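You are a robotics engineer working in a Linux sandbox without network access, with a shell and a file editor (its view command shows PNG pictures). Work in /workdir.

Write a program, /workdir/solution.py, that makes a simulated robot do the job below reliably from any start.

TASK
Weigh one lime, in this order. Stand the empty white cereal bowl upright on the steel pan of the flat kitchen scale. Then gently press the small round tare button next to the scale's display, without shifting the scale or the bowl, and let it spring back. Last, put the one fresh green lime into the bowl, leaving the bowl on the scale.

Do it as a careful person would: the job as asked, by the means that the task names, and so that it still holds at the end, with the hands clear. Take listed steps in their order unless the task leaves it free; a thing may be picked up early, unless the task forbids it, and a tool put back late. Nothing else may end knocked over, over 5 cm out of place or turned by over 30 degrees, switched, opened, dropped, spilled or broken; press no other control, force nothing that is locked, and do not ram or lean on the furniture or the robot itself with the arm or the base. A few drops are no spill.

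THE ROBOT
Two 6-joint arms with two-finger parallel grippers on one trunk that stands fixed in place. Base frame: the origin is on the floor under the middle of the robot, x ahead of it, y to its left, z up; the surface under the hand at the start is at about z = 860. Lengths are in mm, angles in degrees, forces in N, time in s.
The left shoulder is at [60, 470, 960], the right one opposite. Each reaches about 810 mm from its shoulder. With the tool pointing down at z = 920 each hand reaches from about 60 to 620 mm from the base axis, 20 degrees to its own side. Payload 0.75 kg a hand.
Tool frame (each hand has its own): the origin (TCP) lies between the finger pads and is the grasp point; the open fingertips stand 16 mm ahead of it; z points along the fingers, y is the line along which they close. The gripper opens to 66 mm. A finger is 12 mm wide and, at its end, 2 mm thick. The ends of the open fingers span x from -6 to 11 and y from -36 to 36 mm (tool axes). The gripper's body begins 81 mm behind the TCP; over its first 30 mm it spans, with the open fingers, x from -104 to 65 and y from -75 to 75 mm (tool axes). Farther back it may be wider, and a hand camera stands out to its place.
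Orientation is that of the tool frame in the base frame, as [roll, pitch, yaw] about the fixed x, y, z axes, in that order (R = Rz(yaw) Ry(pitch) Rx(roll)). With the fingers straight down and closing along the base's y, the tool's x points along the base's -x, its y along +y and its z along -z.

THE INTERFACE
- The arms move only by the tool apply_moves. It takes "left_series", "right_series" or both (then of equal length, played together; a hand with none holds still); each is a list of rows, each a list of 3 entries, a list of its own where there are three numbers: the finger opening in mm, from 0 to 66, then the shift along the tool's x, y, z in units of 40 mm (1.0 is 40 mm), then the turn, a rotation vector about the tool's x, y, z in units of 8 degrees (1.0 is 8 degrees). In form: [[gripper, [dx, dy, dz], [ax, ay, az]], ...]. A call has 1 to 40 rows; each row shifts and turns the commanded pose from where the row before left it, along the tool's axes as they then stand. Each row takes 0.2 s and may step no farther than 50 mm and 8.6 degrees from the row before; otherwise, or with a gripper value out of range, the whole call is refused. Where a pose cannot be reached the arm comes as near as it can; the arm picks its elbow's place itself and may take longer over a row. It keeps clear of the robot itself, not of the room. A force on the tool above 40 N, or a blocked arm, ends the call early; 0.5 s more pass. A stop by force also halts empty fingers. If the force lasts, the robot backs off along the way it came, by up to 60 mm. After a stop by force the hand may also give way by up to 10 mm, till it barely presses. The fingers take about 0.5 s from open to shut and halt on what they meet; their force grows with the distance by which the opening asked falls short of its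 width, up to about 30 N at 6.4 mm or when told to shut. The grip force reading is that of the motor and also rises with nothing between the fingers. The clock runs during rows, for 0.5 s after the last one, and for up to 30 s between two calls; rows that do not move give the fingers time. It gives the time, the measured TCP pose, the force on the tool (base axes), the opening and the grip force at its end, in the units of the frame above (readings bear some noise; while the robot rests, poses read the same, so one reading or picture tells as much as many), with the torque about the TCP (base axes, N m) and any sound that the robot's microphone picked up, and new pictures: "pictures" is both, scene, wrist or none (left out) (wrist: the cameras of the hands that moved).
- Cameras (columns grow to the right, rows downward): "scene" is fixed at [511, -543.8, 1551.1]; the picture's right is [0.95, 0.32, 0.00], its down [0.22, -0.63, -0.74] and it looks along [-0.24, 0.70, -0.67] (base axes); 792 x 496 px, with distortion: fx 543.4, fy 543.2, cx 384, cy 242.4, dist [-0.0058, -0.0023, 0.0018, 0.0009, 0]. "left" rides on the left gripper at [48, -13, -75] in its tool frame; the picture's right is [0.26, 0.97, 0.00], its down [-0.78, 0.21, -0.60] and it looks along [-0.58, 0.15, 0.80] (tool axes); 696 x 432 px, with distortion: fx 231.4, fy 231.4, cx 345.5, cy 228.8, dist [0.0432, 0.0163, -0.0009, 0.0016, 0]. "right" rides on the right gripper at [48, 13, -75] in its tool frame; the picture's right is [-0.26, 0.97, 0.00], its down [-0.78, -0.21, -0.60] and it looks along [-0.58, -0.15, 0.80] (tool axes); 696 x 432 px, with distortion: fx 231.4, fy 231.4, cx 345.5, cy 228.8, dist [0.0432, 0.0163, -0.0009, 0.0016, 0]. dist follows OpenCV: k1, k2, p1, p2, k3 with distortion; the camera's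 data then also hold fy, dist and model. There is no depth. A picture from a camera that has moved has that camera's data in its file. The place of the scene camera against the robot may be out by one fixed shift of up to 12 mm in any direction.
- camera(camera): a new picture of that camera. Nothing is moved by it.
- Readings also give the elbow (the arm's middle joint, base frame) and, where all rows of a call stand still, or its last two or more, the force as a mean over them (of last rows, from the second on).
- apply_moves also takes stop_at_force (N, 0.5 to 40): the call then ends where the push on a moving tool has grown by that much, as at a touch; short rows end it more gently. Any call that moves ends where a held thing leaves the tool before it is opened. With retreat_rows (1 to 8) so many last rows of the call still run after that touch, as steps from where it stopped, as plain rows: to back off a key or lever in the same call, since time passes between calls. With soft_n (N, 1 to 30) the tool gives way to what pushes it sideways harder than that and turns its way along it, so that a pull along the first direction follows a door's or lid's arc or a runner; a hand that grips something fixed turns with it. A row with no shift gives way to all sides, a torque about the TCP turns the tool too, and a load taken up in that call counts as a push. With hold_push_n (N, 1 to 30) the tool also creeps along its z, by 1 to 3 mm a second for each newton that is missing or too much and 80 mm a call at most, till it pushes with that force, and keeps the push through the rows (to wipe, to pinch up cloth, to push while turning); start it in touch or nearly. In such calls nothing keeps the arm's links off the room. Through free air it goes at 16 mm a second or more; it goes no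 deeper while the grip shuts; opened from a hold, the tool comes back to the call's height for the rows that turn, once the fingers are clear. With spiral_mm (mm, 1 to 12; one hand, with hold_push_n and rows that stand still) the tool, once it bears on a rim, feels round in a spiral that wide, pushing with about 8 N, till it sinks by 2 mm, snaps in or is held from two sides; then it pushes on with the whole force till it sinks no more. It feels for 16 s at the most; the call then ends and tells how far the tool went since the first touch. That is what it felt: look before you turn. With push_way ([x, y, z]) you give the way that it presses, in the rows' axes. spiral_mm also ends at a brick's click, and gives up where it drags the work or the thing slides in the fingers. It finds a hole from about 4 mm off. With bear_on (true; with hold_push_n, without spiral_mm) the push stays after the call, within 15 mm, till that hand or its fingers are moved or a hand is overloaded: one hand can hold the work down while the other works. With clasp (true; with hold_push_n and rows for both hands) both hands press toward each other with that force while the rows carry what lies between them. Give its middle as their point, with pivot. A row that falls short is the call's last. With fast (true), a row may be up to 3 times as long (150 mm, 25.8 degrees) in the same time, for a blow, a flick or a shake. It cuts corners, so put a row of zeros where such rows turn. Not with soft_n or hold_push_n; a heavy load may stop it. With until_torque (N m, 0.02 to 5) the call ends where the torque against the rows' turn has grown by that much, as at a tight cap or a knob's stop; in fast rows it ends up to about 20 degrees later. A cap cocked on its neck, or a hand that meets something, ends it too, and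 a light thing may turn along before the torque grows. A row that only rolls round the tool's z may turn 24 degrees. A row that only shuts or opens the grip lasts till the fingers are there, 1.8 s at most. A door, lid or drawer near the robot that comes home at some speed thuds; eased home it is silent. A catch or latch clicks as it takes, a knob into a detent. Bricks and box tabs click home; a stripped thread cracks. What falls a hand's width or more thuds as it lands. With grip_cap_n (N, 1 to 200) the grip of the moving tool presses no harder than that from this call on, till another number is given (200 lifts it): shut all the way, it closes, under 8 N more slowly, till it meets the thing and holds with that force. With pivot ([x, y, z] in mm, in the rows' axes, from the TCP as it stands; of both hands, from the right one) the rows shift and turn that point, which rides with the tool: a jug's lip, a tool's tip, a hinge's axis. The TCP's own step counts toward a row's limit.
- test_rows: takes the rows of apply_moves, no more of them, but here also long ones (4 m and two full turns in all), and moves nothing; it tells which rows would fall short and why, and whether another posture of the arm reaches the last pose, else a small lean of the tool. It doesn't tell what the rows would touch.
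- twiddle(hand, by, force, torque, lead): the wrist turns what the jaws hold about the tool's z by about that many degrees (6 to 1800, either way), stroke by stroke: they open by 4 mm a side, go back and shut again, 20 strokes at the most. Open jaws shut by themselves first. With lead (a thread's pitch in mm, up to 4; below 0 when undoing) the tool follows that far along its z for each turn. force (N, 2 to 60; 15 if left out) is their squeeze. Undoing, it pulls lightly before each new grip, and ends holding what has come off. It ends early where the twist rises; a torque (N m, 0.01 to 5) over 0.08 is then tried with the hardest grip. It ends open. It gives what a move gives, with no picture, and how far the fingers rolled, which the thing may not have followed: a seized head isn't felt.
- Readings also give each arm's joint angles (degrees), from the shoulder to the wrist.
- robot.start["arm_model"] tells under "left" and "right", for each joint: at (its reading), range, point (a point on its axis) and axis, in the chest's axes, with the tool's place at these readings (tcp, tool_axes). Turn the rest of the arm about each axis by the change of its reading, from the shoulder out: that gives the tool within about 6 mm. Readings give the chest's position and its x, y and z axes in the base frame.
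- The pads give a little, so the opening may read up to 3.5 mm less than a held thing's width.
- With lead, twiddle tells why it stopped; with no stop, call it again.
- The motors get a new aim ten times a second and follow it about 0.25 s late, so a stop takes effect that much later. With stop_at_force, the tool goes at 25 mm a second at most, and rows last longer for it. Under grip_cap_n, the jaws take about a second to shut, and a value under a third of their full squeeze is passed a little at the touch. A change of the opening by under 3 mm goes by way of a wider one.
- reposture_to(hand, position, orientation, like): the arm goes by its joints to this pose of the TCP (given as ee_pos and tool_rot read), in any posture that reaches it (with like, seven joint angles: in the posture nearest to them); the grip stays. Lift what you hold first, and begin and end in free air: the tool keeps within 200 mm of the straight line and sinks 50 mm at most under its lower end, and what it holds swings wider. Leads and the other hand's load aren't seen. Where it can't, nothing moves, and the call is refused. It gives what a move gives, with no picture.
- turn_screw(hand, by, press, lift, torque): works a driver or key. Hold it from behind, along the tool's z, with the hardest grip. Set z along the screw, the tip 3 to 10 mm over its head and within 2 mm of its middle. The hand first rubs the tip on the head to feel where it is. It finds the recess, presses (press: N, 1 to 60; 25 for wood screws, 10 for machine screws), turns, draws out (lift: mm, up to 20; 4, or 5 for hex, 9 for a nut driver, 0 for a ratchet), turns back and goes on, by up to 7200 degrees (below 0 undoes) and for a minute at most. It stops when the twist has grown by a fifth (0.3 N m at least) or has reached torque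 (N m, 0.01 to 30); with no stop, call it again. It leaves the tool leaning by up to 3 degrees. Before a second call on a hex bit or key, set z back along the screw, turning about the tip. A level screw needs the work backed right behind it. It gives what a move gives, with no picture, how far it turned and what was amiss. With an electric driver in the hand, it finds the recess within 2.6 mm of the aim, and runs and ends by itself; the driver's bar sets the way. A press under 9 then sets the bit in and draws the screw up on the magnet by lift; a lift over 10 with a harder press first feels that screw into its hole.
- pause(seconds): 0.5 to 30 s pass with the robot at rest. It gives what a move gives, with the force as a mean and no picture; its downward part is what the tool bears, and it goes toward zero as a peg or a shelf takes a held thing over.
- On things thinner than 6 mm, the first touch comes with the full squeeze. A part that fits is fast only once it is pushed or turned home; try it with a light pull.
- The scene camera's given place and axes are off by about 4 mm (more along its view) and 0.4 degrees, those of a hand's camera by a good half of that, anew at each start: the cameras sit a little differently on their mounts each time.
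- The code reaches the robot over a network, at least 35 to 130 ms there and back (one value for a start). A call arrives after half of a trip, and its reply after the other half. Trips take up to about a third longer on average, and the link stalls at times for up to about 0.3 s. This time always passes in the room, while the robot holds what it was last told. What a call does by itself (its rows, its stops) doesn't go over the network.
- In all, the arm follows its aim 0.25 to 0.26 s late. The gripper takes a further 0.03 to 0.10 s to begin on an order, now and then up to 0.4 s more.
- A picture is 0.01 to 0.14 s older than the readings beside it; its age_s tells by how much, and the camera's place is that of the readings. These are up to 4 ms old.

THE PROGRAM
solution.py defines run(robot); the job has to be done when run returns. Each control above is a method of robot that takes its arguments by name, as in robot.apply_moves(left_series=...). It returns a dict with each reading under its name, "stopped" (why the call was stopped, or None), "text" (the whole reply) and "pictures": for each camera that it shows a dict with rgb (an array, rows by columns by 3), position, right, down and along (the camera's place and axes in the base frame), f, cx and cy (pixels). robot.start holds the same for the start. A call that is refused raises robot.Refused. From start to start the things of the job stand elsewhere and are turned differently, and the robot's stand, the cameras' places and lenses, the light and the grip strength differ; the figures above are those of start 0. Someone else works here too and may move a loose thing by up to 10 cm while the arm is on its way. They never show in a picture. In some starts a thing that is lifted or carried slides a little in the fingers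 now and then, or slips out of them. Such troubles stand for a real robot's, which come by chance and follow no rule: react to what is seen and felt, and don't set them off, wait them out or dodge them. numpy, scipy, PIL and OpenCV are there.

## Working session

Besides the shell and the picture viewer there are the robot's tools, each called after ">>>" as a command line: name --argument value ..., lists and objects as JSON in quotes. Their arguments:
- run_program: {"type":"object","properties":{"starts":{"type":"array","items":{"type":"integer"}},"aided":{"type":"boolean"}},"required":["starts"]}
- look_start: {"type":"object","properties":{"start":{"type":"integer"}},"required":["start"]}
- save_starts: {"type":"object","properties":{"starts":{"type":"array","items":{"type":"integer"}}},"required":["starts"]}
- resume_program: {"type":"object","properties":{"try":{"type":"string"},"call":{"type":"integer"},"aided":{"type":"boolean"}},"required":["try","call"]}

Start 0 reads:
t: 0.0
left_ee_pos: [289.7, 204.8, 1115.1]
left_tool_rot: [179.6, -0.3, 179.9]
left_ft_force: [0.7, 0.4, -0.4]
left_torque: [0.03, -0.01, 0.03]
left_gripper_width: 66.0
left_grasp_force: 0.0
left_joint angles: [49.1, -0.3, 0.0, 79.9, 0.0, 101.0, 49.0]
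left_elbow: [99.0, 423.7, 1259.9]
right_ee_pos: [284.8, -56.7, 1113.0]
right_tool_rot: [-179.2, -0.4, -179.9]
right_ft_force: [-1.5, -2.6, -2.0]
right_torque: [0.08, -0.02, 0.02]
right_gripper_width: 65.9
right_grasp_force: 0.0
right_joint angles: [61.5, 29.2, 0.0, 37.2, 0.0, 114.5, 61.4]
right_elbow: [154.8, -295.9, 1194.9]
chest position: [0.0, 0.1, 959.9]
chest axes: [[1.0, 0.0, 0.0], [0.0, 1.0, 0.0], [0.0, 0.0, 1.0]]
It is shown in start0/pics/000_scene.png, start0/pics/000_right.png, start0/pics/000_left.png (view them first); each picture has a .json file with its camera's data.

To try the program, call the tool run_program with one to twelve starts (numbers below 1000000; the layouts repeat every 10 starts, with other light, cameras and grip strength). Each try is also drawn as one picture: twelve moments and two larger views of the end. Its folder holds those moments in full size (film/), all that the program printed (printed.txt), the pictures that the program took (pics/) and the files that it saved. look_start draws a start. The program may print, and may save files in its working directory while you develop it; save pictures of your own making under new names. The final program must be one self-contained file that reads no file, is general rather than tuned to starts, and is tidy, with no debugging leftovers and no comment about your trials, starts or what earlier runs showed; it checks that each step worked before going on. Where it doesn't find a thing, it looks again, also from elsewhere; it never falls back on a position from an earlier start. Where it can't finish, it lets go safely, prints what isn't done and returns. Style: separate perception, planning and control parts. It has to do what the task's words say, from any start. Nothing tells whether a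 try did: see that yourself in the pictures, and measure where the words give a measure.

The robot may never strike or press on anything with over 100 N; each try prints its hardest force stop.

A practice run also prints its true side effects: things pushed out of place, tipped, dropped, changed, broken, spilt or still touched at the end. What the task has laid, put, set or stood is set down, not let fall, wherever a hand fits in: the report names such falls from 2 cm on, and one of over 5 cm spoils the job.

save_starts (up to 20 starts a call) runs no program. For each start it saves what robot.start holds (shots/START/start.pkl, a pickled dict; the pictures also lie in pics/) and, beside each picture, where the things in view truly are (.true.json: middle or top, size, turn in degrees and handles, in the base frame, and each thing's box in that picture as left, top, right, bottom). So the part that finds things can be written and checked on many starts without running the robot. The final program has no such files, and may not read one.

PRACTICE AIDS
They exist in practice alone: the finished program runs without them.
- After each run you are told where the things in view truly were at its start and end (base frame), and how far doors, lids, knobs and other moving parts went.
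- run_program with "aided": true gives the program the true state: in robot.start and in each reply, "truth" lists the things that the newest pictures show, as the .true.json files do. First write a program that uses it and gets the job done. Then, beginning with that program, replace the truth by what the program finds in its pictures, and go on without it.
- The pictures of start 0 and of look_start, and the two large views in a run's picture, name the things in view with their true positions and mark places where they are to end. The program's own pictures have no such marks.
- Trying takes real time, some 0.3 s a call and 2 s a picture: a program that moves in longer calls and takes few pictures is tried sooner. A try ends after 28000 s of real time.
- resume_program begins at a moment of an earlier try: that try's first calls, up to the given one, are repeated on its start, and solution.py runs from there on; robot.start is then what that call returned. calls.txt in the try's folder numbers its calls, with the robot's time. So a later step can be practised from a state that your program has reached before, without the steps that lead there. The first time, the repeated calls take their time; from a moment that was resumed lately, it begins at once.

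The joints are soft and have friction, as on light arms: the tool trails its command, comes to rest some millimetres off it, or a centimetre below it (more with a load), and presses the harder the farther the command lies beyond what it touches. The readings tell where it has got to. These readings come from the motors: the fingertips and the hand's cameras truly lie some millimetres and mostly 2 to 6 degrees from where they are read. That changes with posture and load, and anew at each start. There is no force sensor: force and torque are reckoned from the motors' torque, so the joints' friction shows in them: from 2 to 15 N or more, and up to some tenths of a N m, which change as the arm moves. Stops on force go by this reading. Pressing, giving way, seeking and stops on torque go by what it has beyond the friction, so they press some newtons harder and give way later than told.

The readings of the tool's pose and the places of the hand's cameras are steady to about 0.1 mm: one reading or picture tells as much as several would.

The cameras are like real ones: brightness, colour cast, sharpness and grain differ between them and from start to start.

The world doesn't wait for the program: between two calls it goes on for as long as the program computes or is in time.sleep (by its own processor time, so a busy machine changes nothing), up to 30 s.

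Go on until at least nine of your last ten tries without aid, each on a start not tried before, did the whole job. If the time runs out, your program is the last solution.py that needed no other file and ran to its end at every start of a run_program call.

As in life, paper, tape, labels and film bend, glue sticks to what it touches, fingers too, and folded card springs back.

```bash
cd /workdir; ls -laR . | head -50; cat start0/pics/*.json; nproc; free -g; python3 -c "import cv2, scipy, numpy, sys; print(cv2.__version__, scipy.__version__, numpy.__version__, sys.version)"; pip list 2>/dev/null
```

```text
.:
total 16
drwxr-xr-x  4 agent agent 4096 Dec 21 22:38 .
drwxr-xr-x 22 root  root  4096 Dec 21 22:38 ..
drwxr-xr-x  2 agent agent 4096 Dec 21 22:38 pics
drwxr-xr-x  3 agent agent 4096 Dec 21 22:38 start0

./pics:
total 8
drwxr-xr-x 2 agent agent 4096 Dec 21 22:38 .
drwxr-xr-x 4 agent agent 4096 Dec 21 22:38 ..

./start0:
total 12
drwxr-xr-x 3 agent agent 4096 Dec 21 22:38 .
drwxr-xr-x 4 agent agent 4096 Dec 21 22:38 ..
drwxr-xr-x 2 agent agent 4096 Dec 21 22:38 pics

./start0/pics:
total 1216
drwxr-xr-x 2 agent agent   4096 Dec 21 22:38 .
drwxr-xr-x 3 agent agent   4096 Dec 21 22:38 ..
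-rw-r--r-- 1 agent agent    274 Jan  1  1970 000_left.json
-rw-r--r-- 1 agent agent 355413 Jan  1  1970 000_left.png
-rw-r--r-- 1 agent agent    274 Jan  1  1970 000_right.json
-rw-r--r-- 1 agent agent 362262 Jan  1  1970 000_right.png
-rw-r--r-- 1 agent agent    274 Jan  1  1970 000_scene.json
-rw-r--r-- 1 agent agent 501240 Jan  1  1970 000_scene.png
{"position": [243.2, 192.0, 1190.1], "right": [-0.2551, 0.9669, 0.0076], "down": [0.7806, 0.2013, 0.5917], "along": [0.5706, 0.1569, -0.8061], "f": 231.4, "cx": 345.5, "cy": 228.8, "fy": 231.4, "dist": [0.0432, 0.0163, -0.0009, 0.0016, 0], "model": "radial", "age_s": 0.097}{"position": [237.0, -43.5, 1188.5], "right": [0.2544, 0.9669, -0.0173], "down": [0.7815, -0.195, 0.5927], "along": [0.5697, -0.1642, -0.8052], "f": 231.4, "cx": 345.5, "cy": 228.8, "fy": 231.4, "dist": [0.0432, 0.0163, -0.0009, 0.0016, 0], "model": "radial", "age_s": 0.08}{"position": [511.0, -543.8, 1551.1], "right": [0.9458, 0.3248, 0.0], "down": [0.2169, -0.6315, -0.7444], "along": [-0.2418, 0.704, -0.6677], "f": 543.4, "cx": 384.0, "cy": 242.4, "fy": 543.2, "dist": [-0.0058, -0.0023, 0.0018, 0.0009, 0], "model": "radial", "age_s": 0.106}2
               total        used        free      shared  buff/cache   available
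Mem:               3           0           3           0           0           3
Swap:              0           0           0
4.12.0 1.16.1 2.3.5 3.13.15 (main, Aug  5 2026, 12:25:43) [GCC 15.3.0]
```

View /workdir/start0/pics/000_scene.png

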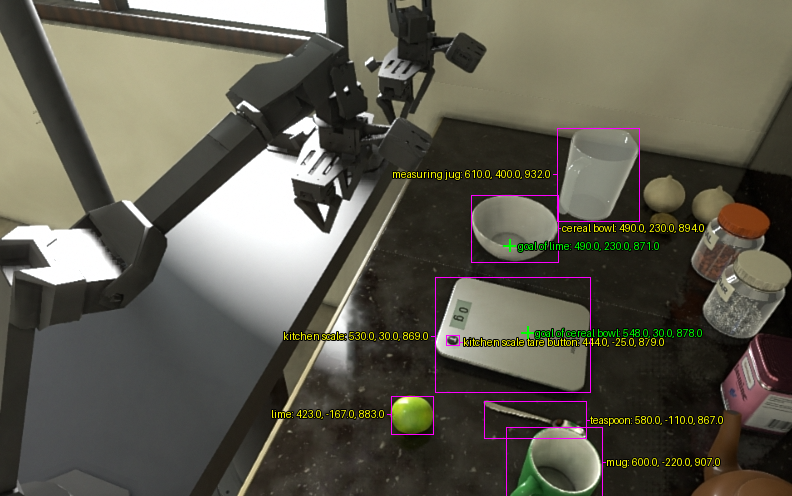

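View /workdir/start0/pics/000_right.png

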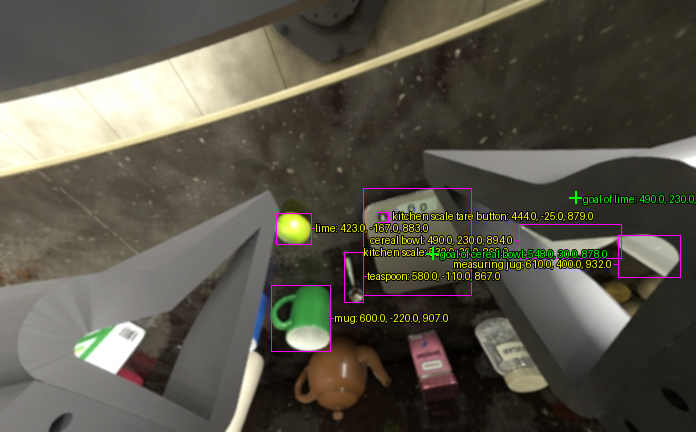

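View /workdir/start0/pics/000_left.png

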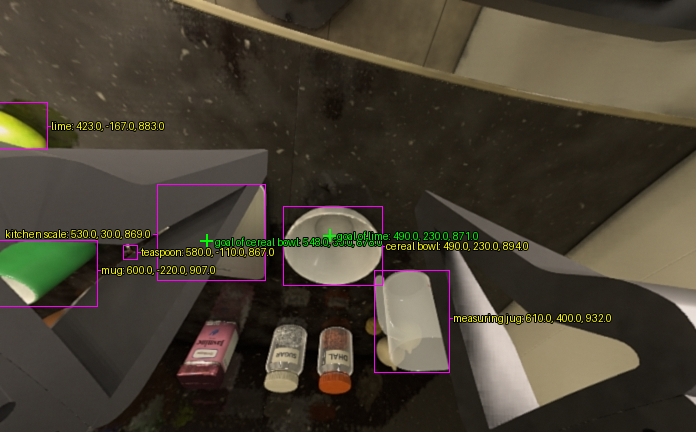

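>>> save_starts --starts '[0,1,2,3,4,5,6,7,8,9,10,11,12,13,14,15,16,17,18,19]'

```text
shots/0: start.pkl, pics/000_scene.true.json, pics/000_right.true.json, pics/000_left.true.json
shots/1: start.pkl, pics/000_scene.true.json, pics/000_right.true.json, pics/000_left.true.json
shots/2: start.pkl, pics/000_scene.true.json, pics/000_right.true.json, pics/000_left.true.json
shots/3: start.pkl, pics/000_scene.true.json, pics/000_right.true.json, pics/000_left.true.json
shots/4: start.pkl, pics/000_scene.true.json, pics/000_right.true.json, pics/000_left.true.json
shots/5: start.pkl, pics/000_scene.true.json, pics/000_right.true.json, pics/000_left.true.json
shots/6: start.pkl, pics/000_scene.true.json, pics/000_right.true.json, pics/000_left.true.json
shots/7: start.pkl, pics/000_scene.true.json, pics/000_right.true.json, pics/000_left.true.json
shots/8: start.pkl, pics/000_scene.true.json, pics/000_right.true.json, pics/000_left.true.json
shots/9: start.pkl, pics/000_scene.true.json, pics/000_right.true.json, pics/000_left.true.json
shots/10: start.pkl, pics/000_scene.true.json, pics/000_right.true.json, pics/000_left.true.json
shots/11: start.pkl, pics/000_scene.true.json, pics/000_right.true.json, pics/000_left.true.json
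shots/12: start.pkl, pics/000_scene.true.json, pics/000_right.true.json, pics/000_left.true.json
shots/13: start.pkl, pics/000_scene.true.json, pics/000_right.true.json, pics/000_left.true.json
shots/14: start.pkl, pics/000_scene.true.json, pics/000_right.true.json, pics/000_left.true.json
shots/15: start.pkl, pics/000_scene.true.json, pics/000_right.true.json, pics/000_left.true.json
shots/16: start.pkl, pics/000_scene.true.json, pics/000_right.true.json, pics/000_left.true.json
shots/17: start.pkl, pics/000_scene.true.json, pics/000_right.true.json, pics/000_left.true.json
shots/18: start.pkl, pics/000_scene.true.json, pics/000_right.true.json, pics/000_left.true.json
shots/19: start.pkl, pics/000_scene.true.json, pics/000_right.true.json, pics/000_left.true.json
```

```bash
cd /workdir; ls shots/0 shots/0/pics; cat shots/0/pics/000_scene.true.json; echo; python3 -c "
import pickle
d=pickle.load(open('shots/0/start.pkl','rb'))
for k,v in d.items():
    if k=='pictures':
        for c,p in v.items(): print(c,{a:(b if a!='rgb' else b.shape) for a,b in p.items()})
    else: print(k,':',v)
"
python3 -c "
import cv2,numpy as np
for j in range(0,2):
  for n,rng in enumerate([range(0,6),range(6,10)]):
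    ims=[cv2.imread(f'shots/{i+10*j}/pics/000_scene.png') for i in rng]
    ims=[cv2.resize(i,(792,496)) for i in ims]
    cv2.imwrite(f'/tmp/m{j}{n}.png',np.vstack([np.hstack(ims[k:k+2]) for k in range(0,len(ims),2)]))
"
```

```text
shots/0:
pics
start.pkl

shots/0/pics:
000_left.json
000_left.png
000_left.true.json
000_right.json
000_right.png
000_right.true.json
000_scene.json
000_scene.png
000_scene.true.json
{"time_s": 0.0, "things": [{"name": "cereal bowl", "centre": [490.0, 230.0, 894.0], "size": [150.0, 148.0, 68.0], "yaw": -90.0, "tilt": 0, "foot_top_z": [860.0, 928.0], "box": [471, 195, 558, 262]}, {"name": "kitchen scale pan", "top": [548.0, 30.0, 878.0], "size": [146.0, 140.0], "yaw": -90.0}, {"name": "kitchen scale tare button", "centre": [444.0, -25.0, 879.0], "handles": [[444.0, -25.0, 881.0]], "moves": "slides", "axis": [0.0, 0.0, -1.0], "now": -0.0, "shut_open": [0.0, 2.0], "box": [446, 335, 459, 345]}, {"name": "lime", "centre": [423.0, -167.0, 883.0], "size": [59.0, 48.0, 46.0], "yaw": -149.0, "tilt": 0, "foot_top_z": [860.0, 906.0], "box": [391, 396, 433, 434]}, {"name": "kitchen scale", "centre": [530.0, 30.0, 869.0], "size": [170.0, 220.0, 18.0], "yaw": -90.0, "tilt": 0, "foot_top_z": [860.0, 878.0], "box": [435, 277, 590, 392]}, {"name": "teaspoon", "centre": [580.0, -110.0, 867.0], "size": [140.0, 29.0, 14.0], "yaw": -5.0, "tilt": 0, "foot_top_z": [860.0, 874.0], "handles": [[561.0, -108.0, 867.0]], "box": [484, 401, 586, 438]}, {"name": "mug", "centre": [600.0, -220.0, 907.0], "size": [116.0, 78.0, 95.0], "yaw": -130.0, "tilt": 0, "foot_top_z": [860.0, 955.0], "handles": [[566.0, -261.0, 915.0]], "box": [506, 427, 602, 502]}, {"name": "measuring jug", "centre": [610.0, 400.0, 932.0], "size": [173.0, 120.0, 145.0], "yaw": -120.0, "tilt": 0, "foot_top_z":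 [860.0, 1005.0], "handles": [[570.0, 330.0, 940.0]], "box": [557, 128, 639, 221]}]}
stopped : None
text : t: 0.0
left_ee_pos: [289.7, 204.8, 1115.1]
left_tool_rot: [179.6, -0.3, 179.9]
left_ft_force: [0.7, 0.4, -0.4]
left_torque: [0.03, -0.01, 0.03]
left_gripper_width: 66.0
left_grasp_force: 0.0
left_joint angles: [49.1, -0.3, 0.0, 79.9, 0.0, 101.0, 49.0]
left_elbow: [99.0, 423.7, 1259.9]
right_ee_pos: [284.8, -56.7, 1113.0]
right_tool_rot: [-179.2, -0.4, -179.9]
right_ft_force: [-1.5, -2.6, -2.0]
right_torque: [0.08, -0.02, 0.02]
right_gripper_width: 65.9
right_grasp_force: 0.0
right_joint angles: [61.5, 29.2, 0.0, 37.2, 0.0, 114.5, 61.4]
right_elbow: [154.8, -295.9, 1194.9]
chest position: [0.0, 0.1, 959.9]
chest axes: [[1.0, 0.0, 0.0], [0.0, 1.0, 0.0], [0.0, 0.0, 1.0]]
t : 0.0
left_ee_pos : [289.7, 204.8, 1115.1]
left_tool_rot : [179.6, -0.3, 179.9]
left_ft_force : [0.7, 0.4, -0.4]
left_torque : [0.03, -0.01, 0.03]
left_gripper_width : 66.0
left_grasp_force : 0.0
left_joint angles : [49.1, -0.3, 0.0, 79.9, 0.0, 101.0, 49.0]
left_elbow : [99.0, 423.7, 1259.9]
right_ee_pos : [284.8, -56.7, 1113.0]
right_tool_rot : [-179.2, -0.4, -179.9]
right_ft_force : [-1.5, -2.6, -2.0]
right_torque : [0.08, -0.02, 0.02]
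right_gripper_width : 65.9
right_grasp_force : 0.0
right_joint angles : [61.5, 29.2, 0.0, 37.2, 0.0, 114.5, 61.4]
right_elbow : [154.8, -295.9, 1194.9]
chest position : [0.0, 0.1, 959.9]
chest axes : [[1.0, 0.0, 0.0], [0.0, 1.0, 0.0], [0.0, 0.0, 1.0]]
scene {'position': array([ 511. , -543.8, 1551.1]), 'right': array([0.9458, 0.3248, 0.    ]), 'down': array([ 0.2169, -0.6315, -0.7444]), 'along': array([-0.2418,  0.704 , -0.6677]), 'f': 543.4, 'cx': 384.0, 'cy': 242.4, 'fy': 543.2, 'dist': array([-0.0058, -0.0023,  0.0018,  0.0009,  0.    ]), 'model': 'radial', 'age_s': 0.106, 'rgb': (496, 792, 3)}
right {'position': array([ 237. ,  -43.5, 1188.5]), 'right': array([ 0.2544,  0.9669, -0.0173]), 'down': array([ 0.7815, -0.195 ,  0.5927]), 'along': array([ 0.5697, -0.1642, -0.8052]), 'f': 231.4, 'cx': 345.5, 'cy': 228.8, 'fy': 231.4, 'dist': array([ 0.0432,  0.0163, -0.0009,  0.0016,  0.    ]), 'model': 'radial', 'age_s': 0.08, 'rgb': (432, 696, 3)}
left {'position': array([ 243.2,  192. , 1190.1]), 'right': array([-0.2551,  0.9669,  0.0076]), 'down': array([0.7806, 0.2013, 0.5917]), 'along': array([ 0.5706,  0.1569, -0.8061]), 'f': 231.4, 'cx': 345.5, 'cy': 228.8, 'fy': 231.4, 'dist': array([ 0.0432,  0.0163, -0.0009,  0.0016,  0.    ]), 'model': 'radial', 'age_s': 0.097, 'rgb': (432, 696, 3)}
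arm_model : {'left': {'at': [49.1, -0.34, 0.0, 79.89, 0.01, 101.01, 48.99], 'range': [[-175.0, 175.0], [-104.0, 70.0], [0.0, 0.0], [2.0, 178.0], [-175.0, 175.0], [-105.0, 126.0], [-175.0, 175.0]], 'point': [[60.0, 470.0, -48.0], [60.0, 470.0, 0.0], [60.0, 470.0, 0.0], [97.8, 426.3, 300.4], [226.6, 277.7, 336.6], [291.0, 203.3, 354.8], [290.3, 204.1, 250.0]], 'axis': [[0.0, 0.0, -1.0], [0.7559, 0.6547, 0.0], [0.0, 0.0, 0.0], [0.7559, 0.6547, 0.0], [-0.6438, 0.7434, -0.1814], [0.7559, 0.6547, -0.0001], [0.0064, -0.0073, 1.0]], 'slides': [False, False, False, False, False, False, False], 'tcp': [289.7, 204.8, 155.0], 'tool_axes': [[-1.0, 0.0013, 0.0056], [0.0013, 1.0, 0.0072], [-0.0056, 0.0073, -1.0]]}, 'right': {'at': [61.45, 29.24, 0.0, 37.18, 0.02, 114.49, 61.36], 'range': [[-175.0, 175.0], [-104.0, 70.0], [0.0, 0.0], [2.0, 178.0], [-175.0, 175.0], [-105.0, 126.0], [-175.0, 175.0]], 'point': [[60.0, -470.0, -48.1], [60.0, -470.0, 0.0], [60.0, -470.0, 0.0], [154.9, -295.6, 232.7], [242.5, -134.6, 312.7], [286.3, -54.1, 352.7], [285.5, -55.5, 247.9]], 'axis': [[0.0, 0.0, 1.0], [-0.8784, 0.4779, 0.0], [0.0, 0.0, 0.0], [-0.8784, 0.4779, 0.0], [0.438, 0.8051, 0.4], [-0.8785, 0.4778, 0.0003], [-0.0078, -0.0137, -0.9999]], 'slides': [False, False, False, False, False, False, False], 'tcp': [284.8, -56.8, 153.0], 'tool_axes': [[-1.0, -0.0009, 0.0071], [-0.001, 0.9999, -0.0137], [-0.007, -0.0137, -0.9999]]}}
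```

View /tmp/m00.png

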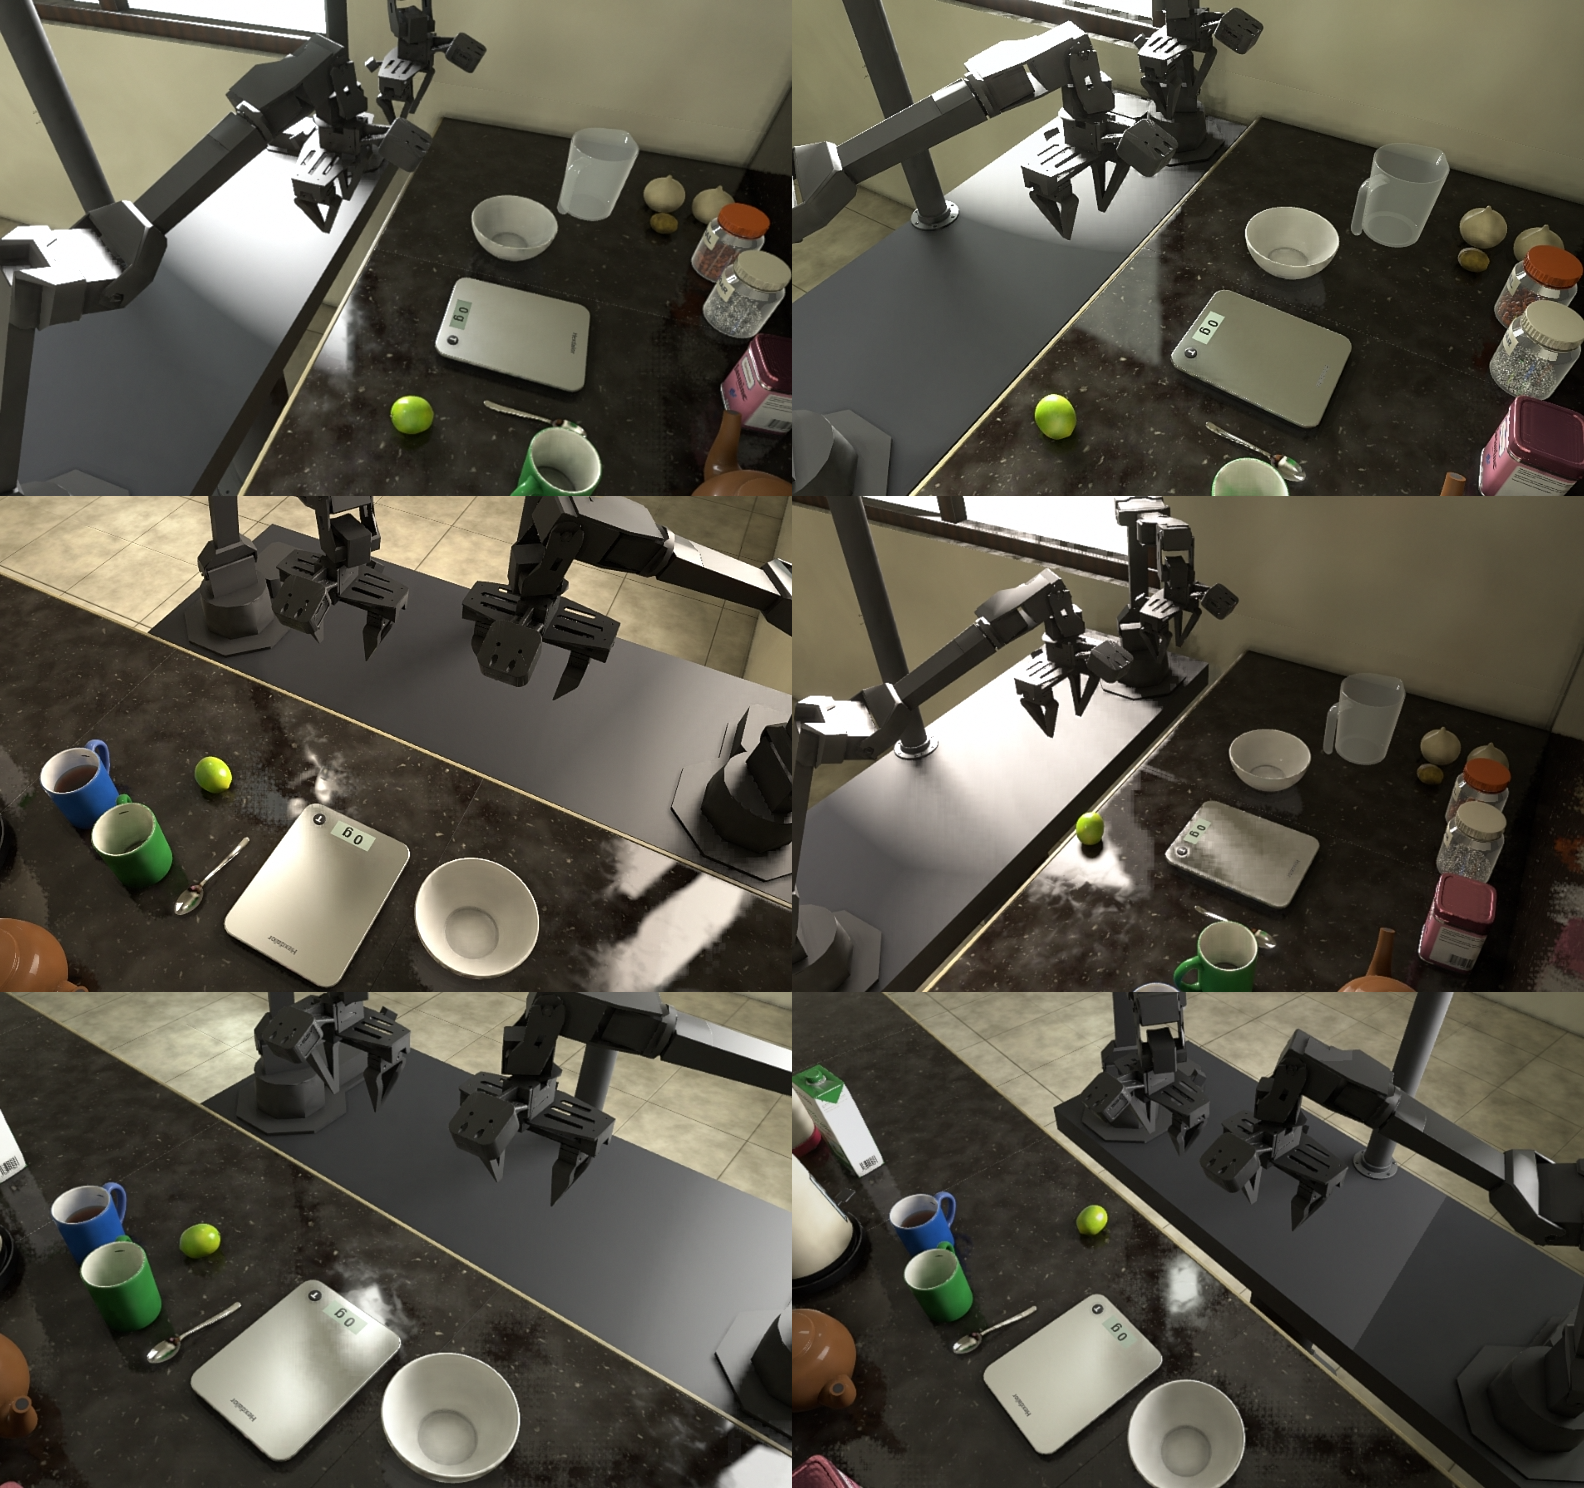

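View /tmp/m01.png

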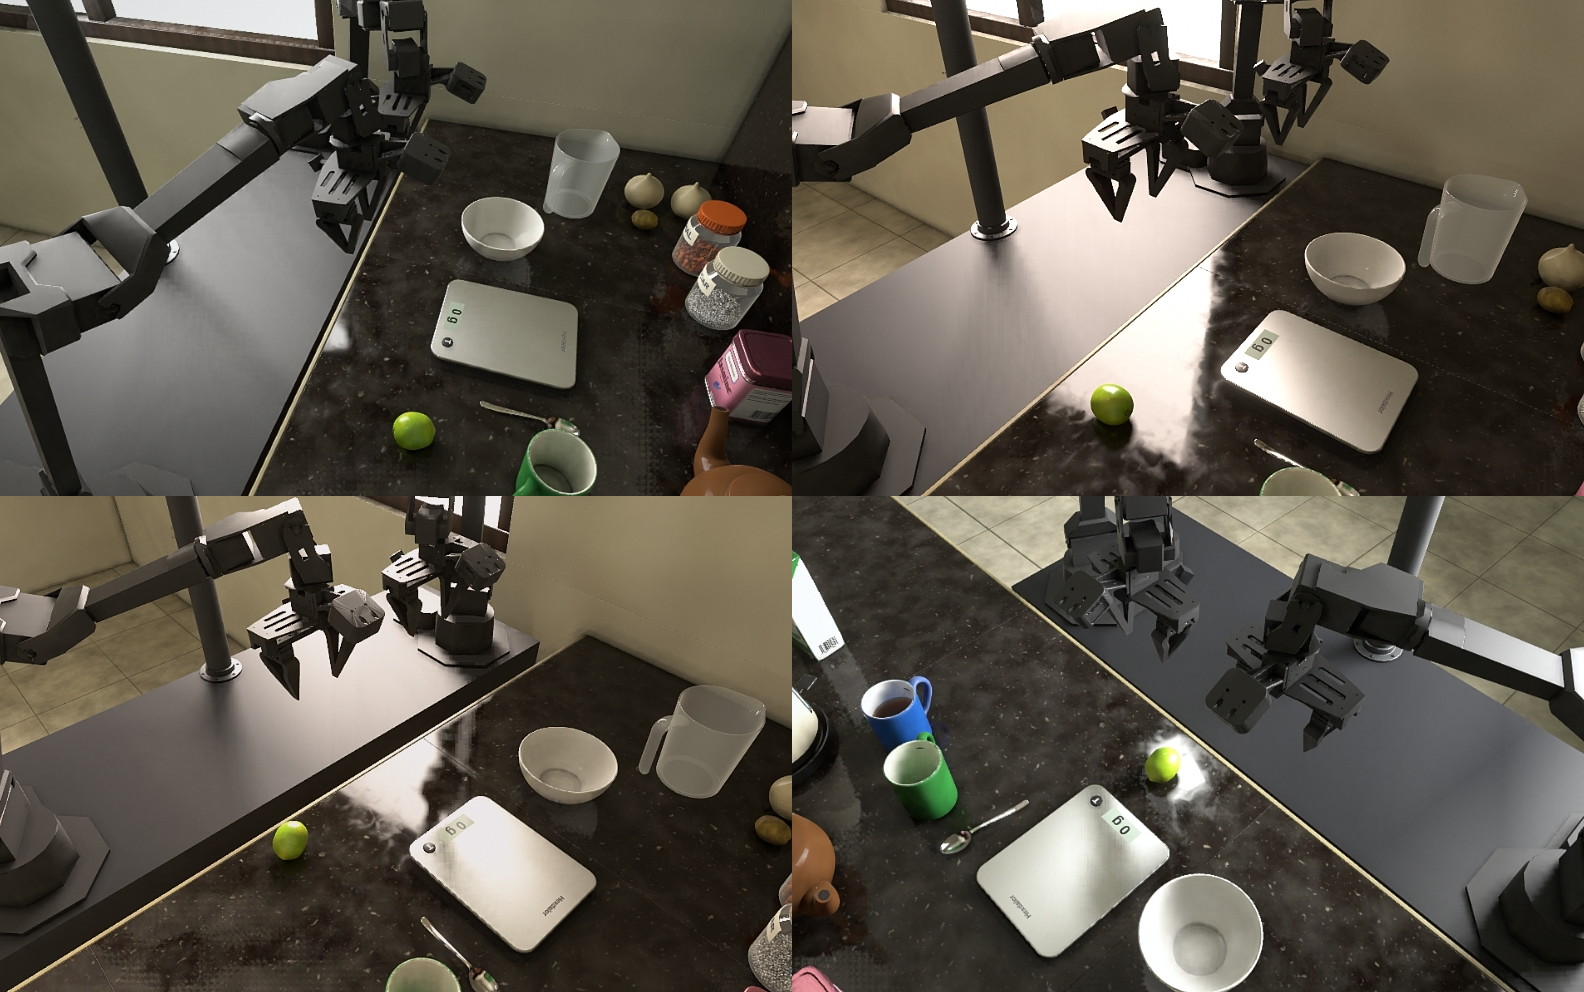

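```bash
cd /workdir; python3 -c "
import json,pickle
for i in range(20):
    T={}
    for c in ['scene','left','right']:
        for t in json.load(open(f'shots/{i}/pics/000_{c}.true.json'))['things']: T[t['name']]=t
    d=pickle.load(open(f'shots/{i}/start.pkl','rb'))
    print(i, d['left_ee_pos'], d['right_ee_pos'], d['chest position'], d['pictures']['scene']['position'], d['pictures']['scene']['f'],d['pictures']['left']['f'],d['pictures']['left']['rgb'].shape,d['pictures']['scene']['rgb'].shape)
    if i<11:
      for n,t in T.items():
        print('    ',n,t.get('centre',t.get('top')),t.get('size'),t.get('yaw'),t.get('foot_top_z'))
"
python3 -c "
import cv2,numpy as np
ims=[np.hstack([cv2.imread(f'shots/{i}/pics/000_{c}.png') for c in ['left','right']]) for i in [1,2,7,9]]
cv2.imwrite('/tmp/w.png',np.vstack(ims))
"
```

```text
0 [289.7, 204.8, 1115.1] [284.8, -56.7, 1113.0] [0.0, 0.1, 959.9] [ 511.  -543.8 1551.1] 543.4 231.4 (432, 696, 3) (496, 792, 3)
     cereal bowl [490.0, 230.0, 894.0] [150.0, 148.0, 68.0] -90.0 [860.0, 928.0]
     kitchen scale pan [548.0, 30.0, 878.0] [146.0, 140.0] -90.0 None
     kitchen scale tare button [444.0, -25.0, 879.0] None None None
     lime [423.0, -167.0, 883.0] [59.0, 48.0, 46.0] -149.0 [860.0, 906.0]
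     kitchen scale [530.0, 30.0, 869.0] [170.0, 220.0, 18.0] -90.0 [860.0, 878.0]
     teaspoon [580.0, -110.0, 867.0] [140.0, 29.0, 14.0] -5.0 [860.0, 874.0]
     mug [600.0, -220.0, 907.0] [116.0, 78.0, 95.0] -130.0 [860.0, 955.0]
     measuring jug [610.0, 400.0, 932.0] [173.0, 120.0, 145.0] -120.0 [860.0, 1005.0]
1 [258.4, 132.9, 1146.1] [266.6, -113.5, 1114.6] [0.1, 0.0, 960.0] [ 630.6 -543.4 1564. ] 594.7 231.4 (432, 696, 3) (496, 792, 3)
     cereal bowl [440.0, 180.0, 894.0] [150.0, 148.0, 68.0] -90.0 [860.0, 928.0]
     kitchen scale pan [498.0, -20.0, 878.0] [146.0, 140.0] -90.0 None
     kitchen scale tare button [394.0, -75.0, 879.0] None None None
     lime [294.0, -253.0, 883.0] [59.0, 48.0, 46.0] 163.0 [860.0, 906.0]
     kitchen scale [480.0, -20.0, 869.0] [170.0, 220.0, 18.0] -90.0 [860.0, 878.0]
     teaspoon [530.0, -160.0, 867.0] [140.0, 29.0, 14.0] -5.0 [860.0, 874.0]
     mug [510.0, -390.0, 907.0] [116.0, 78.0, 95.0] -160.0 [860.0, 955.0]
     measuring jug [560.0, 350.0, 932.0] [173.0, 120.0, 145.0] -120.0 [860.0, 1005.0]
2 [259.9, 129.4, 1148.3] [273.5, -97.1, 1113.9] [-0.1, -0.1, 960.1] [ 769.1  229.1 1660.2] 632.3 231.4 (432, 696, 3) (496, 792, 3)
     cereal bowl [440.0, 180.0, 894.0] [150.0, 148.0, 68.0] -90.0 [860.0, 928.0]
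     kitchen scale pan [498.0, -20.0, 878.0] [146.0, 140.0] -90.0 None
     kitchen scale tare button [394.0, -75.0, 879.0] None None None
     lime [406.0, -253.0, 883.0] [59.0, 48.0, 46.0] -101.0 [860.0, 906.0]
     kitchen scale [480.0, -20.0, 869.0] [170.0, 220.0, 18.0] -90.0 [860.0, 878.0]
     teaspoon [530.0, -160.0, 867.0] [140.0, 29.0, 14.0] -5.0 [860.0, 874.0]
     mug [510.0, -390.0, 907.0] [116.0, 78.0, 95.0] -160.0 [860.0, 955.0]
     measuring jug [560.0, 350.0, 932.0] [173.0, 120.0, 145.0] -120.0 [860.0, 1005.0]
3 [299.7, 190.5, 1115.1] [276.7, -86.2, 1135.2] [0.1, 0.0, 959.9] [ 820.6 -723.  1723.5] 679.3 231.4 (432, 696, 3) (496, 792, 3)
     cereal bowl [490.0, 230.0, 894.0] [150.0, 148.0, 68.0] -90.0 [860.0, 928.0]
     kitchen scale pan [548.0, 30.0, 878.0] [146.0, 140.0] -90.0 None
     kitchen scale tare button [444.0, -25.0, 879.0] None None None
     lime [282.0, -59.0, 883.0] [59.0, 48.0, 46.0] 122.0 [860.0, 906.0]
     kitchen scale [530.0, 30.0, 869.0] [170.0, 220.0, 18.0] -90.0 [860.0, 878.0]
     teaspoon [580.0, -110.0, 867.0] [140.0, 29.0, 14.0] -5.0 [860.0, 874.0]
     mug [560.0, -340.0, 907.0] [116.0, 78.0, 95.0] -160.0 [860.0, 955.0]
     measuring jug [610.0, 400.0, 932.0] [173.0, 120.0, 145.0] -120.0 [860.0, 1005.0]
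4 [259.7, 129.9, 1114.6] [263.9, -120.2, 1114.7] [-0.0, -0.1, 959.9] [ 768.   375.3 1596. ] 679.3 231.4 (432, 696, 3) (496, 792, 3)
     cereal bowl [440.0, 180.0, 894.0] [150.0, 148.0, 68.0] -90.0 [860.0, 928.0]
     kitchen scale pan [498.0, -20.0, 878.0] [146.0, 140.0] -90.0 None
     kitchen scale tare button [394.0, -75.0, 879.0] None None None
     lime [431.0, -272.0, 883.0] [59.0, 48.0, 46.0] 146.0 [860.0, 906.0]
     kitchen scale [480.0, -20.0, 869.0] [170.0, 220.0, 18.0] -90.0 [860.0, 878.0]
     teaspoon [530.0, -160.0, 867.0] [140.0, 29.0, 14.0] -5.0 [860.0, 874.0]
     mug [510.0, -390.0, 907.0] [116.0, 78.0, 95.0] -160.0 [860.0, 955.0]
     measuring jug [560.0, 350.0, 932.0] [173.0, 120.0, 145.0] -120.0 [860.0, 1005.0]
5 [271.6, 102.3, 1136.6] [270.7, -105.3, 1113.7] [-0.1, -0.1, 960.1] [ 692.6  390.6 1667.1] 583.9 231.4 (432, 696, 3) (496, 792, 3)
     cereal bowl [490.0, 180.0, 894.0] [150.0, 148.0, 68.0] -90.0 [860.0, 928.0]
     kitchen scale pan [548.0, -20.0, 878.0] [146.0, 140.0] -90.0 None
     kitchen scale tare button [444.0, -75.0, 879.0] None None None
     lime [340.0, -230.0, 883.0] [59.0, 48.0, 46.0] -170.0 [860.0, 906.0]
     kitchen scale [530.0, -20.0, 869.0] [170.0, 220.0, 18.0] -90.0 [860.0, 878.0]
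     teaspoon [580.0, -160.0, 867.0] [140.0, 29.0, 14.0] -5.0 [860.0, 874.0]
     mug [600.0, -270.0, 907.0] [116.0, 78.0, 95.0] -130.0 [860.0, 955.0]
6 [273.9, 96.0, 1113.6] [267.1, -112.6, 1114.0] [-0.0, -0.1, 959.9] [ 445.3 -574.2 1561.6] 517.5 231.4 (432, 696, 3) (496, 792, 3)
     cereal bowl [440.0, 180.0, 894.0] [150.0, 148.0, 68.0] -90.0 [860.0, 928.0]
     kitchen scale pan [498.0, -20.0, 878.0] [146.0, 140.0] -90.0 None
     kitchen scale tare button [394.0, -75.0, 879.0] None None None
     lime [381.0, -233.0, 883.0] [59.0, 48.0, 46.0] -155.0 [860.0, 906.0]
     kitchen scale [480.0, -20.0, 869.0] [170.0, 220.0, 18.0] -90.0 [860.0, 878.0]
     teaspoon [530.0, -160.0, 867.0] [140.0, 29.0, 14.0] -5.0 [860.0, 874.0]
     mug [510.0, -390.0, 907.0] [116.0, 78.0, 95.0] -160.0 [860.0, 955.0]
     measuring jug [560.0, 350.0, 932.0] [173.0, 120.0, 145.0] -120.0 [860.0, 1005.0]
7 [311.1, 170.4, 1115.0] [266.5, -114.7, 1114.6] [0.0, 0.0, 960.0] [ 653.5 -584.2 1466.2] 593.8 231.4 (432, 696, 3) (496, 792, 3)
     cereal bowl [440.0, 180.0, 894.0] [150.0, 148.0, 68.0] -90.0 [860.0, 928.0]
     kitchen scale pan [498.0, -20.0, 878.0] [146.0, 140.0] -90.0 None
     kitchen scale tare button [394.0, -75.0, 879.0] None None None
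     lime [295.0, -225.0, 883.0] [59.0, 48.0, 46.0] -6.0 [860.0, 906.0]
     kitchen scale [480.0, -20.0, 869.0] [170.0, 220.0, 18.0] -90.0 [860.0, 878.0]
     measuring jug [560.0, 350.0, 932.0] [173.0, 120.0, 145.0] -120.0 [860.0, 1005.0]
     teaspoon [530.0, -160.0, 867.0] [140.0, 29.0, 14.0] -5.0 [860.0, 874.0]
     mug [510.0, -390.0, 907.0] [116.0, 78.0, 95.0] -160.0 [860.0, 955.0]
8 [261.4, 126.7, 1114.0] [276.0, -88.7, 1113.9] [-0.1, 0.0, 959.8] [ 789.5 -414.4 1563.5] 579.5 231.4 (432, 696, 3) (496, 792, 3)
     cereal bowl [490.0, 230.0, 894.0] [150.0, 148.0, 68.0] -90.0 [860.0, 928.0]
     kitchen scale pan [548.0, 30.0, 878.0] [146.0, 140.0] -90.0 None
     kitchen scale tare button [444.0, -25.0, 879.0] None None None
     lime [302.0, -168.0, 883.0] [59.0, 48.0, 46.0] 123.0 [860.0, 906.0]
     kitchen scale [530.0, 30.0, 869.0] [170.0, 220.0, 18.0] -90.0 [860.0, 878.0]
     teaspoon [580.0, -110.0, 867.0] [140.0, 29.0, 14.0] -5.0 [860.0, 874.0]
     mug [560.0, -340.0, 907.0] [116.0, 78.0, 95.0] -160.0 [860.0, 955.0]
9 [261.4, 126.5, 1113.5] [275.2, -91.5, 1113.8] [0.1, -0.0, 960.0] [ 679.2  389.4 1712.8] 679.3 231.4 (432, 696, 3) (496, 792, 3)
     cereal bowl [440.0, 180.0, 894.0] [150.0, 148.0, 68.0] -90.0 [860.0, 928.0]
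     kitchen scale pan [498.0, -20.0, 878.0] [146.0, 140.0] -90.0 None
     kitchen scale tare button [394.0, -75.0, 879.0] None None None
     lime [283.0, -53.0, 883.0] [59.0, 48.0, 46.0] -172.0 [860.0, 906.0]
     kitchen scale [480.0, -20.0, 869.0] [170.0, 220.0, 18.0] -90.0 [860.0, 878.0]
     teaspoon [530.0, -160.0, 867.0] [140.0, 29.0, 14.0] -5.0 [860.0, 874.0]
     mug [510.0, -390.0, 907.0] [116.0, 78.0, 95.0] -160.0 [860.0, 955.0]
     measuring jug [560.0, 350.0, 932.0] [173.0, 120.0, 145.0] -120.0 [860.0, 1005.0]
10 [289.0, 206.0, 1114.8] [276.2, -89.7, 1113.7] [-0.1, -0.1, 959.9] [ 537.7 -537.2 1552.1] 547.3 231.4 (432, 696, 3) (496, 792, 3)
     cereal bowl [490.0, 230.0, 894.0] [150.0, 148.0, 68.0] -90.0 [860.0, 928.0]
     kitchen scale pan [548.0, 30.0, 878.0] [146.0, 140.0] -90.0 None
     kitchen scale tare button [444.0, -25.0, 879.0] None None None
     lime [423.0, -167.0, 883.0] [59.0, 48.0, 46.0] -149.0 [860.0, 906.0]
     kitchen scale [530.0, 30.0, 869.0] [170.0, 220.0, 18.0] -90.0 [860.0, 878.0]
     teaspoon [580.0, -110.0, 867.0] [140.0, 29.0, 14.0] -5.0 [860.0, 874.0]
     mug [560.0, -340.0, 907.0] [116.0, 78.0, 95.0] -160.0 [860.0, 955.0]
     measuring jug [610.0, 400.0, 932.0] [173.0, 120.0, 145.0] -120.0 [860.0, 1005.0]
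11 [262.3, 124.9, 1114.5] [273.0, -97.3, 1114.0] [-0.0, 0.2, 959.9] [ 632.   375.2 1678.3] 572.6 231.4 (432, 696, 3) (496, 792, 3)
12 [257.1, 134.9, 1135.1] [276.9, -87.4, 1113.7] [-0.1, 0.0, 960.0] [ 566.  -892.8 1719.1] 679.3 231.4 (432, 696, 3) (496, 792, 3)
13 [302.4, 186.1, 1114.9] [285.6, -51.5, 1113.1] [-0.1, -0.1, 959.8] [ 762.2 -428.1 1505.7] 581.5 231.4 (432, 696, 3) (496, 792, 3)
14 [277.3, 86.9, 1114.0] [274.8, -93.2, 1113.9] [0.0, -0.1, 960.0] [ 669.4 -621.7 1465.1] 527.3 231.4 (432, 696, 3) (496, 792, 3)
15 [261.9, 125.1, 1114.6] [273.9, -96.0, 1113.7] [0.0, -0.0, 960.1] [ 740.8  403.  1628.4] 601.7 231.4 (432, 696, 3) (496, 792, 3)
16 [269.9, 107.2, 1114.2] [261.2, -125.8, 1145.2] [-0.1, 0.1, 960.0] [ 364.3 -523.8 1622.5] 510.1 231.4 (432, 696, 3) (496, 792, 3)
17 [267.4, 113.8, 1114.9] [272.3, -99.8, 1114.2] [0.1, 0.1, 960.1] [ 638.9 -536.4 1539.3] 611.1 231.4 (432, 696, 3) (496, 792, 3)
18 [298.1, 192.5, 1149.1] [272.8, -98.6, 1113.6] [0.0, -0.1, 960.0] [ 625.   529.3 1662.4] 573.6 231.4 (432, 696, 3) (496, 792, 3)
19 [308.2, 175.8, 1114.2] [281.0, -72.1, 1113.5] [-0.2, -0.1, 960.1] [ 597.4 -477.9 1571.8] 586.5 231.4 (432, 696, 3) (496, 792, 3)
```

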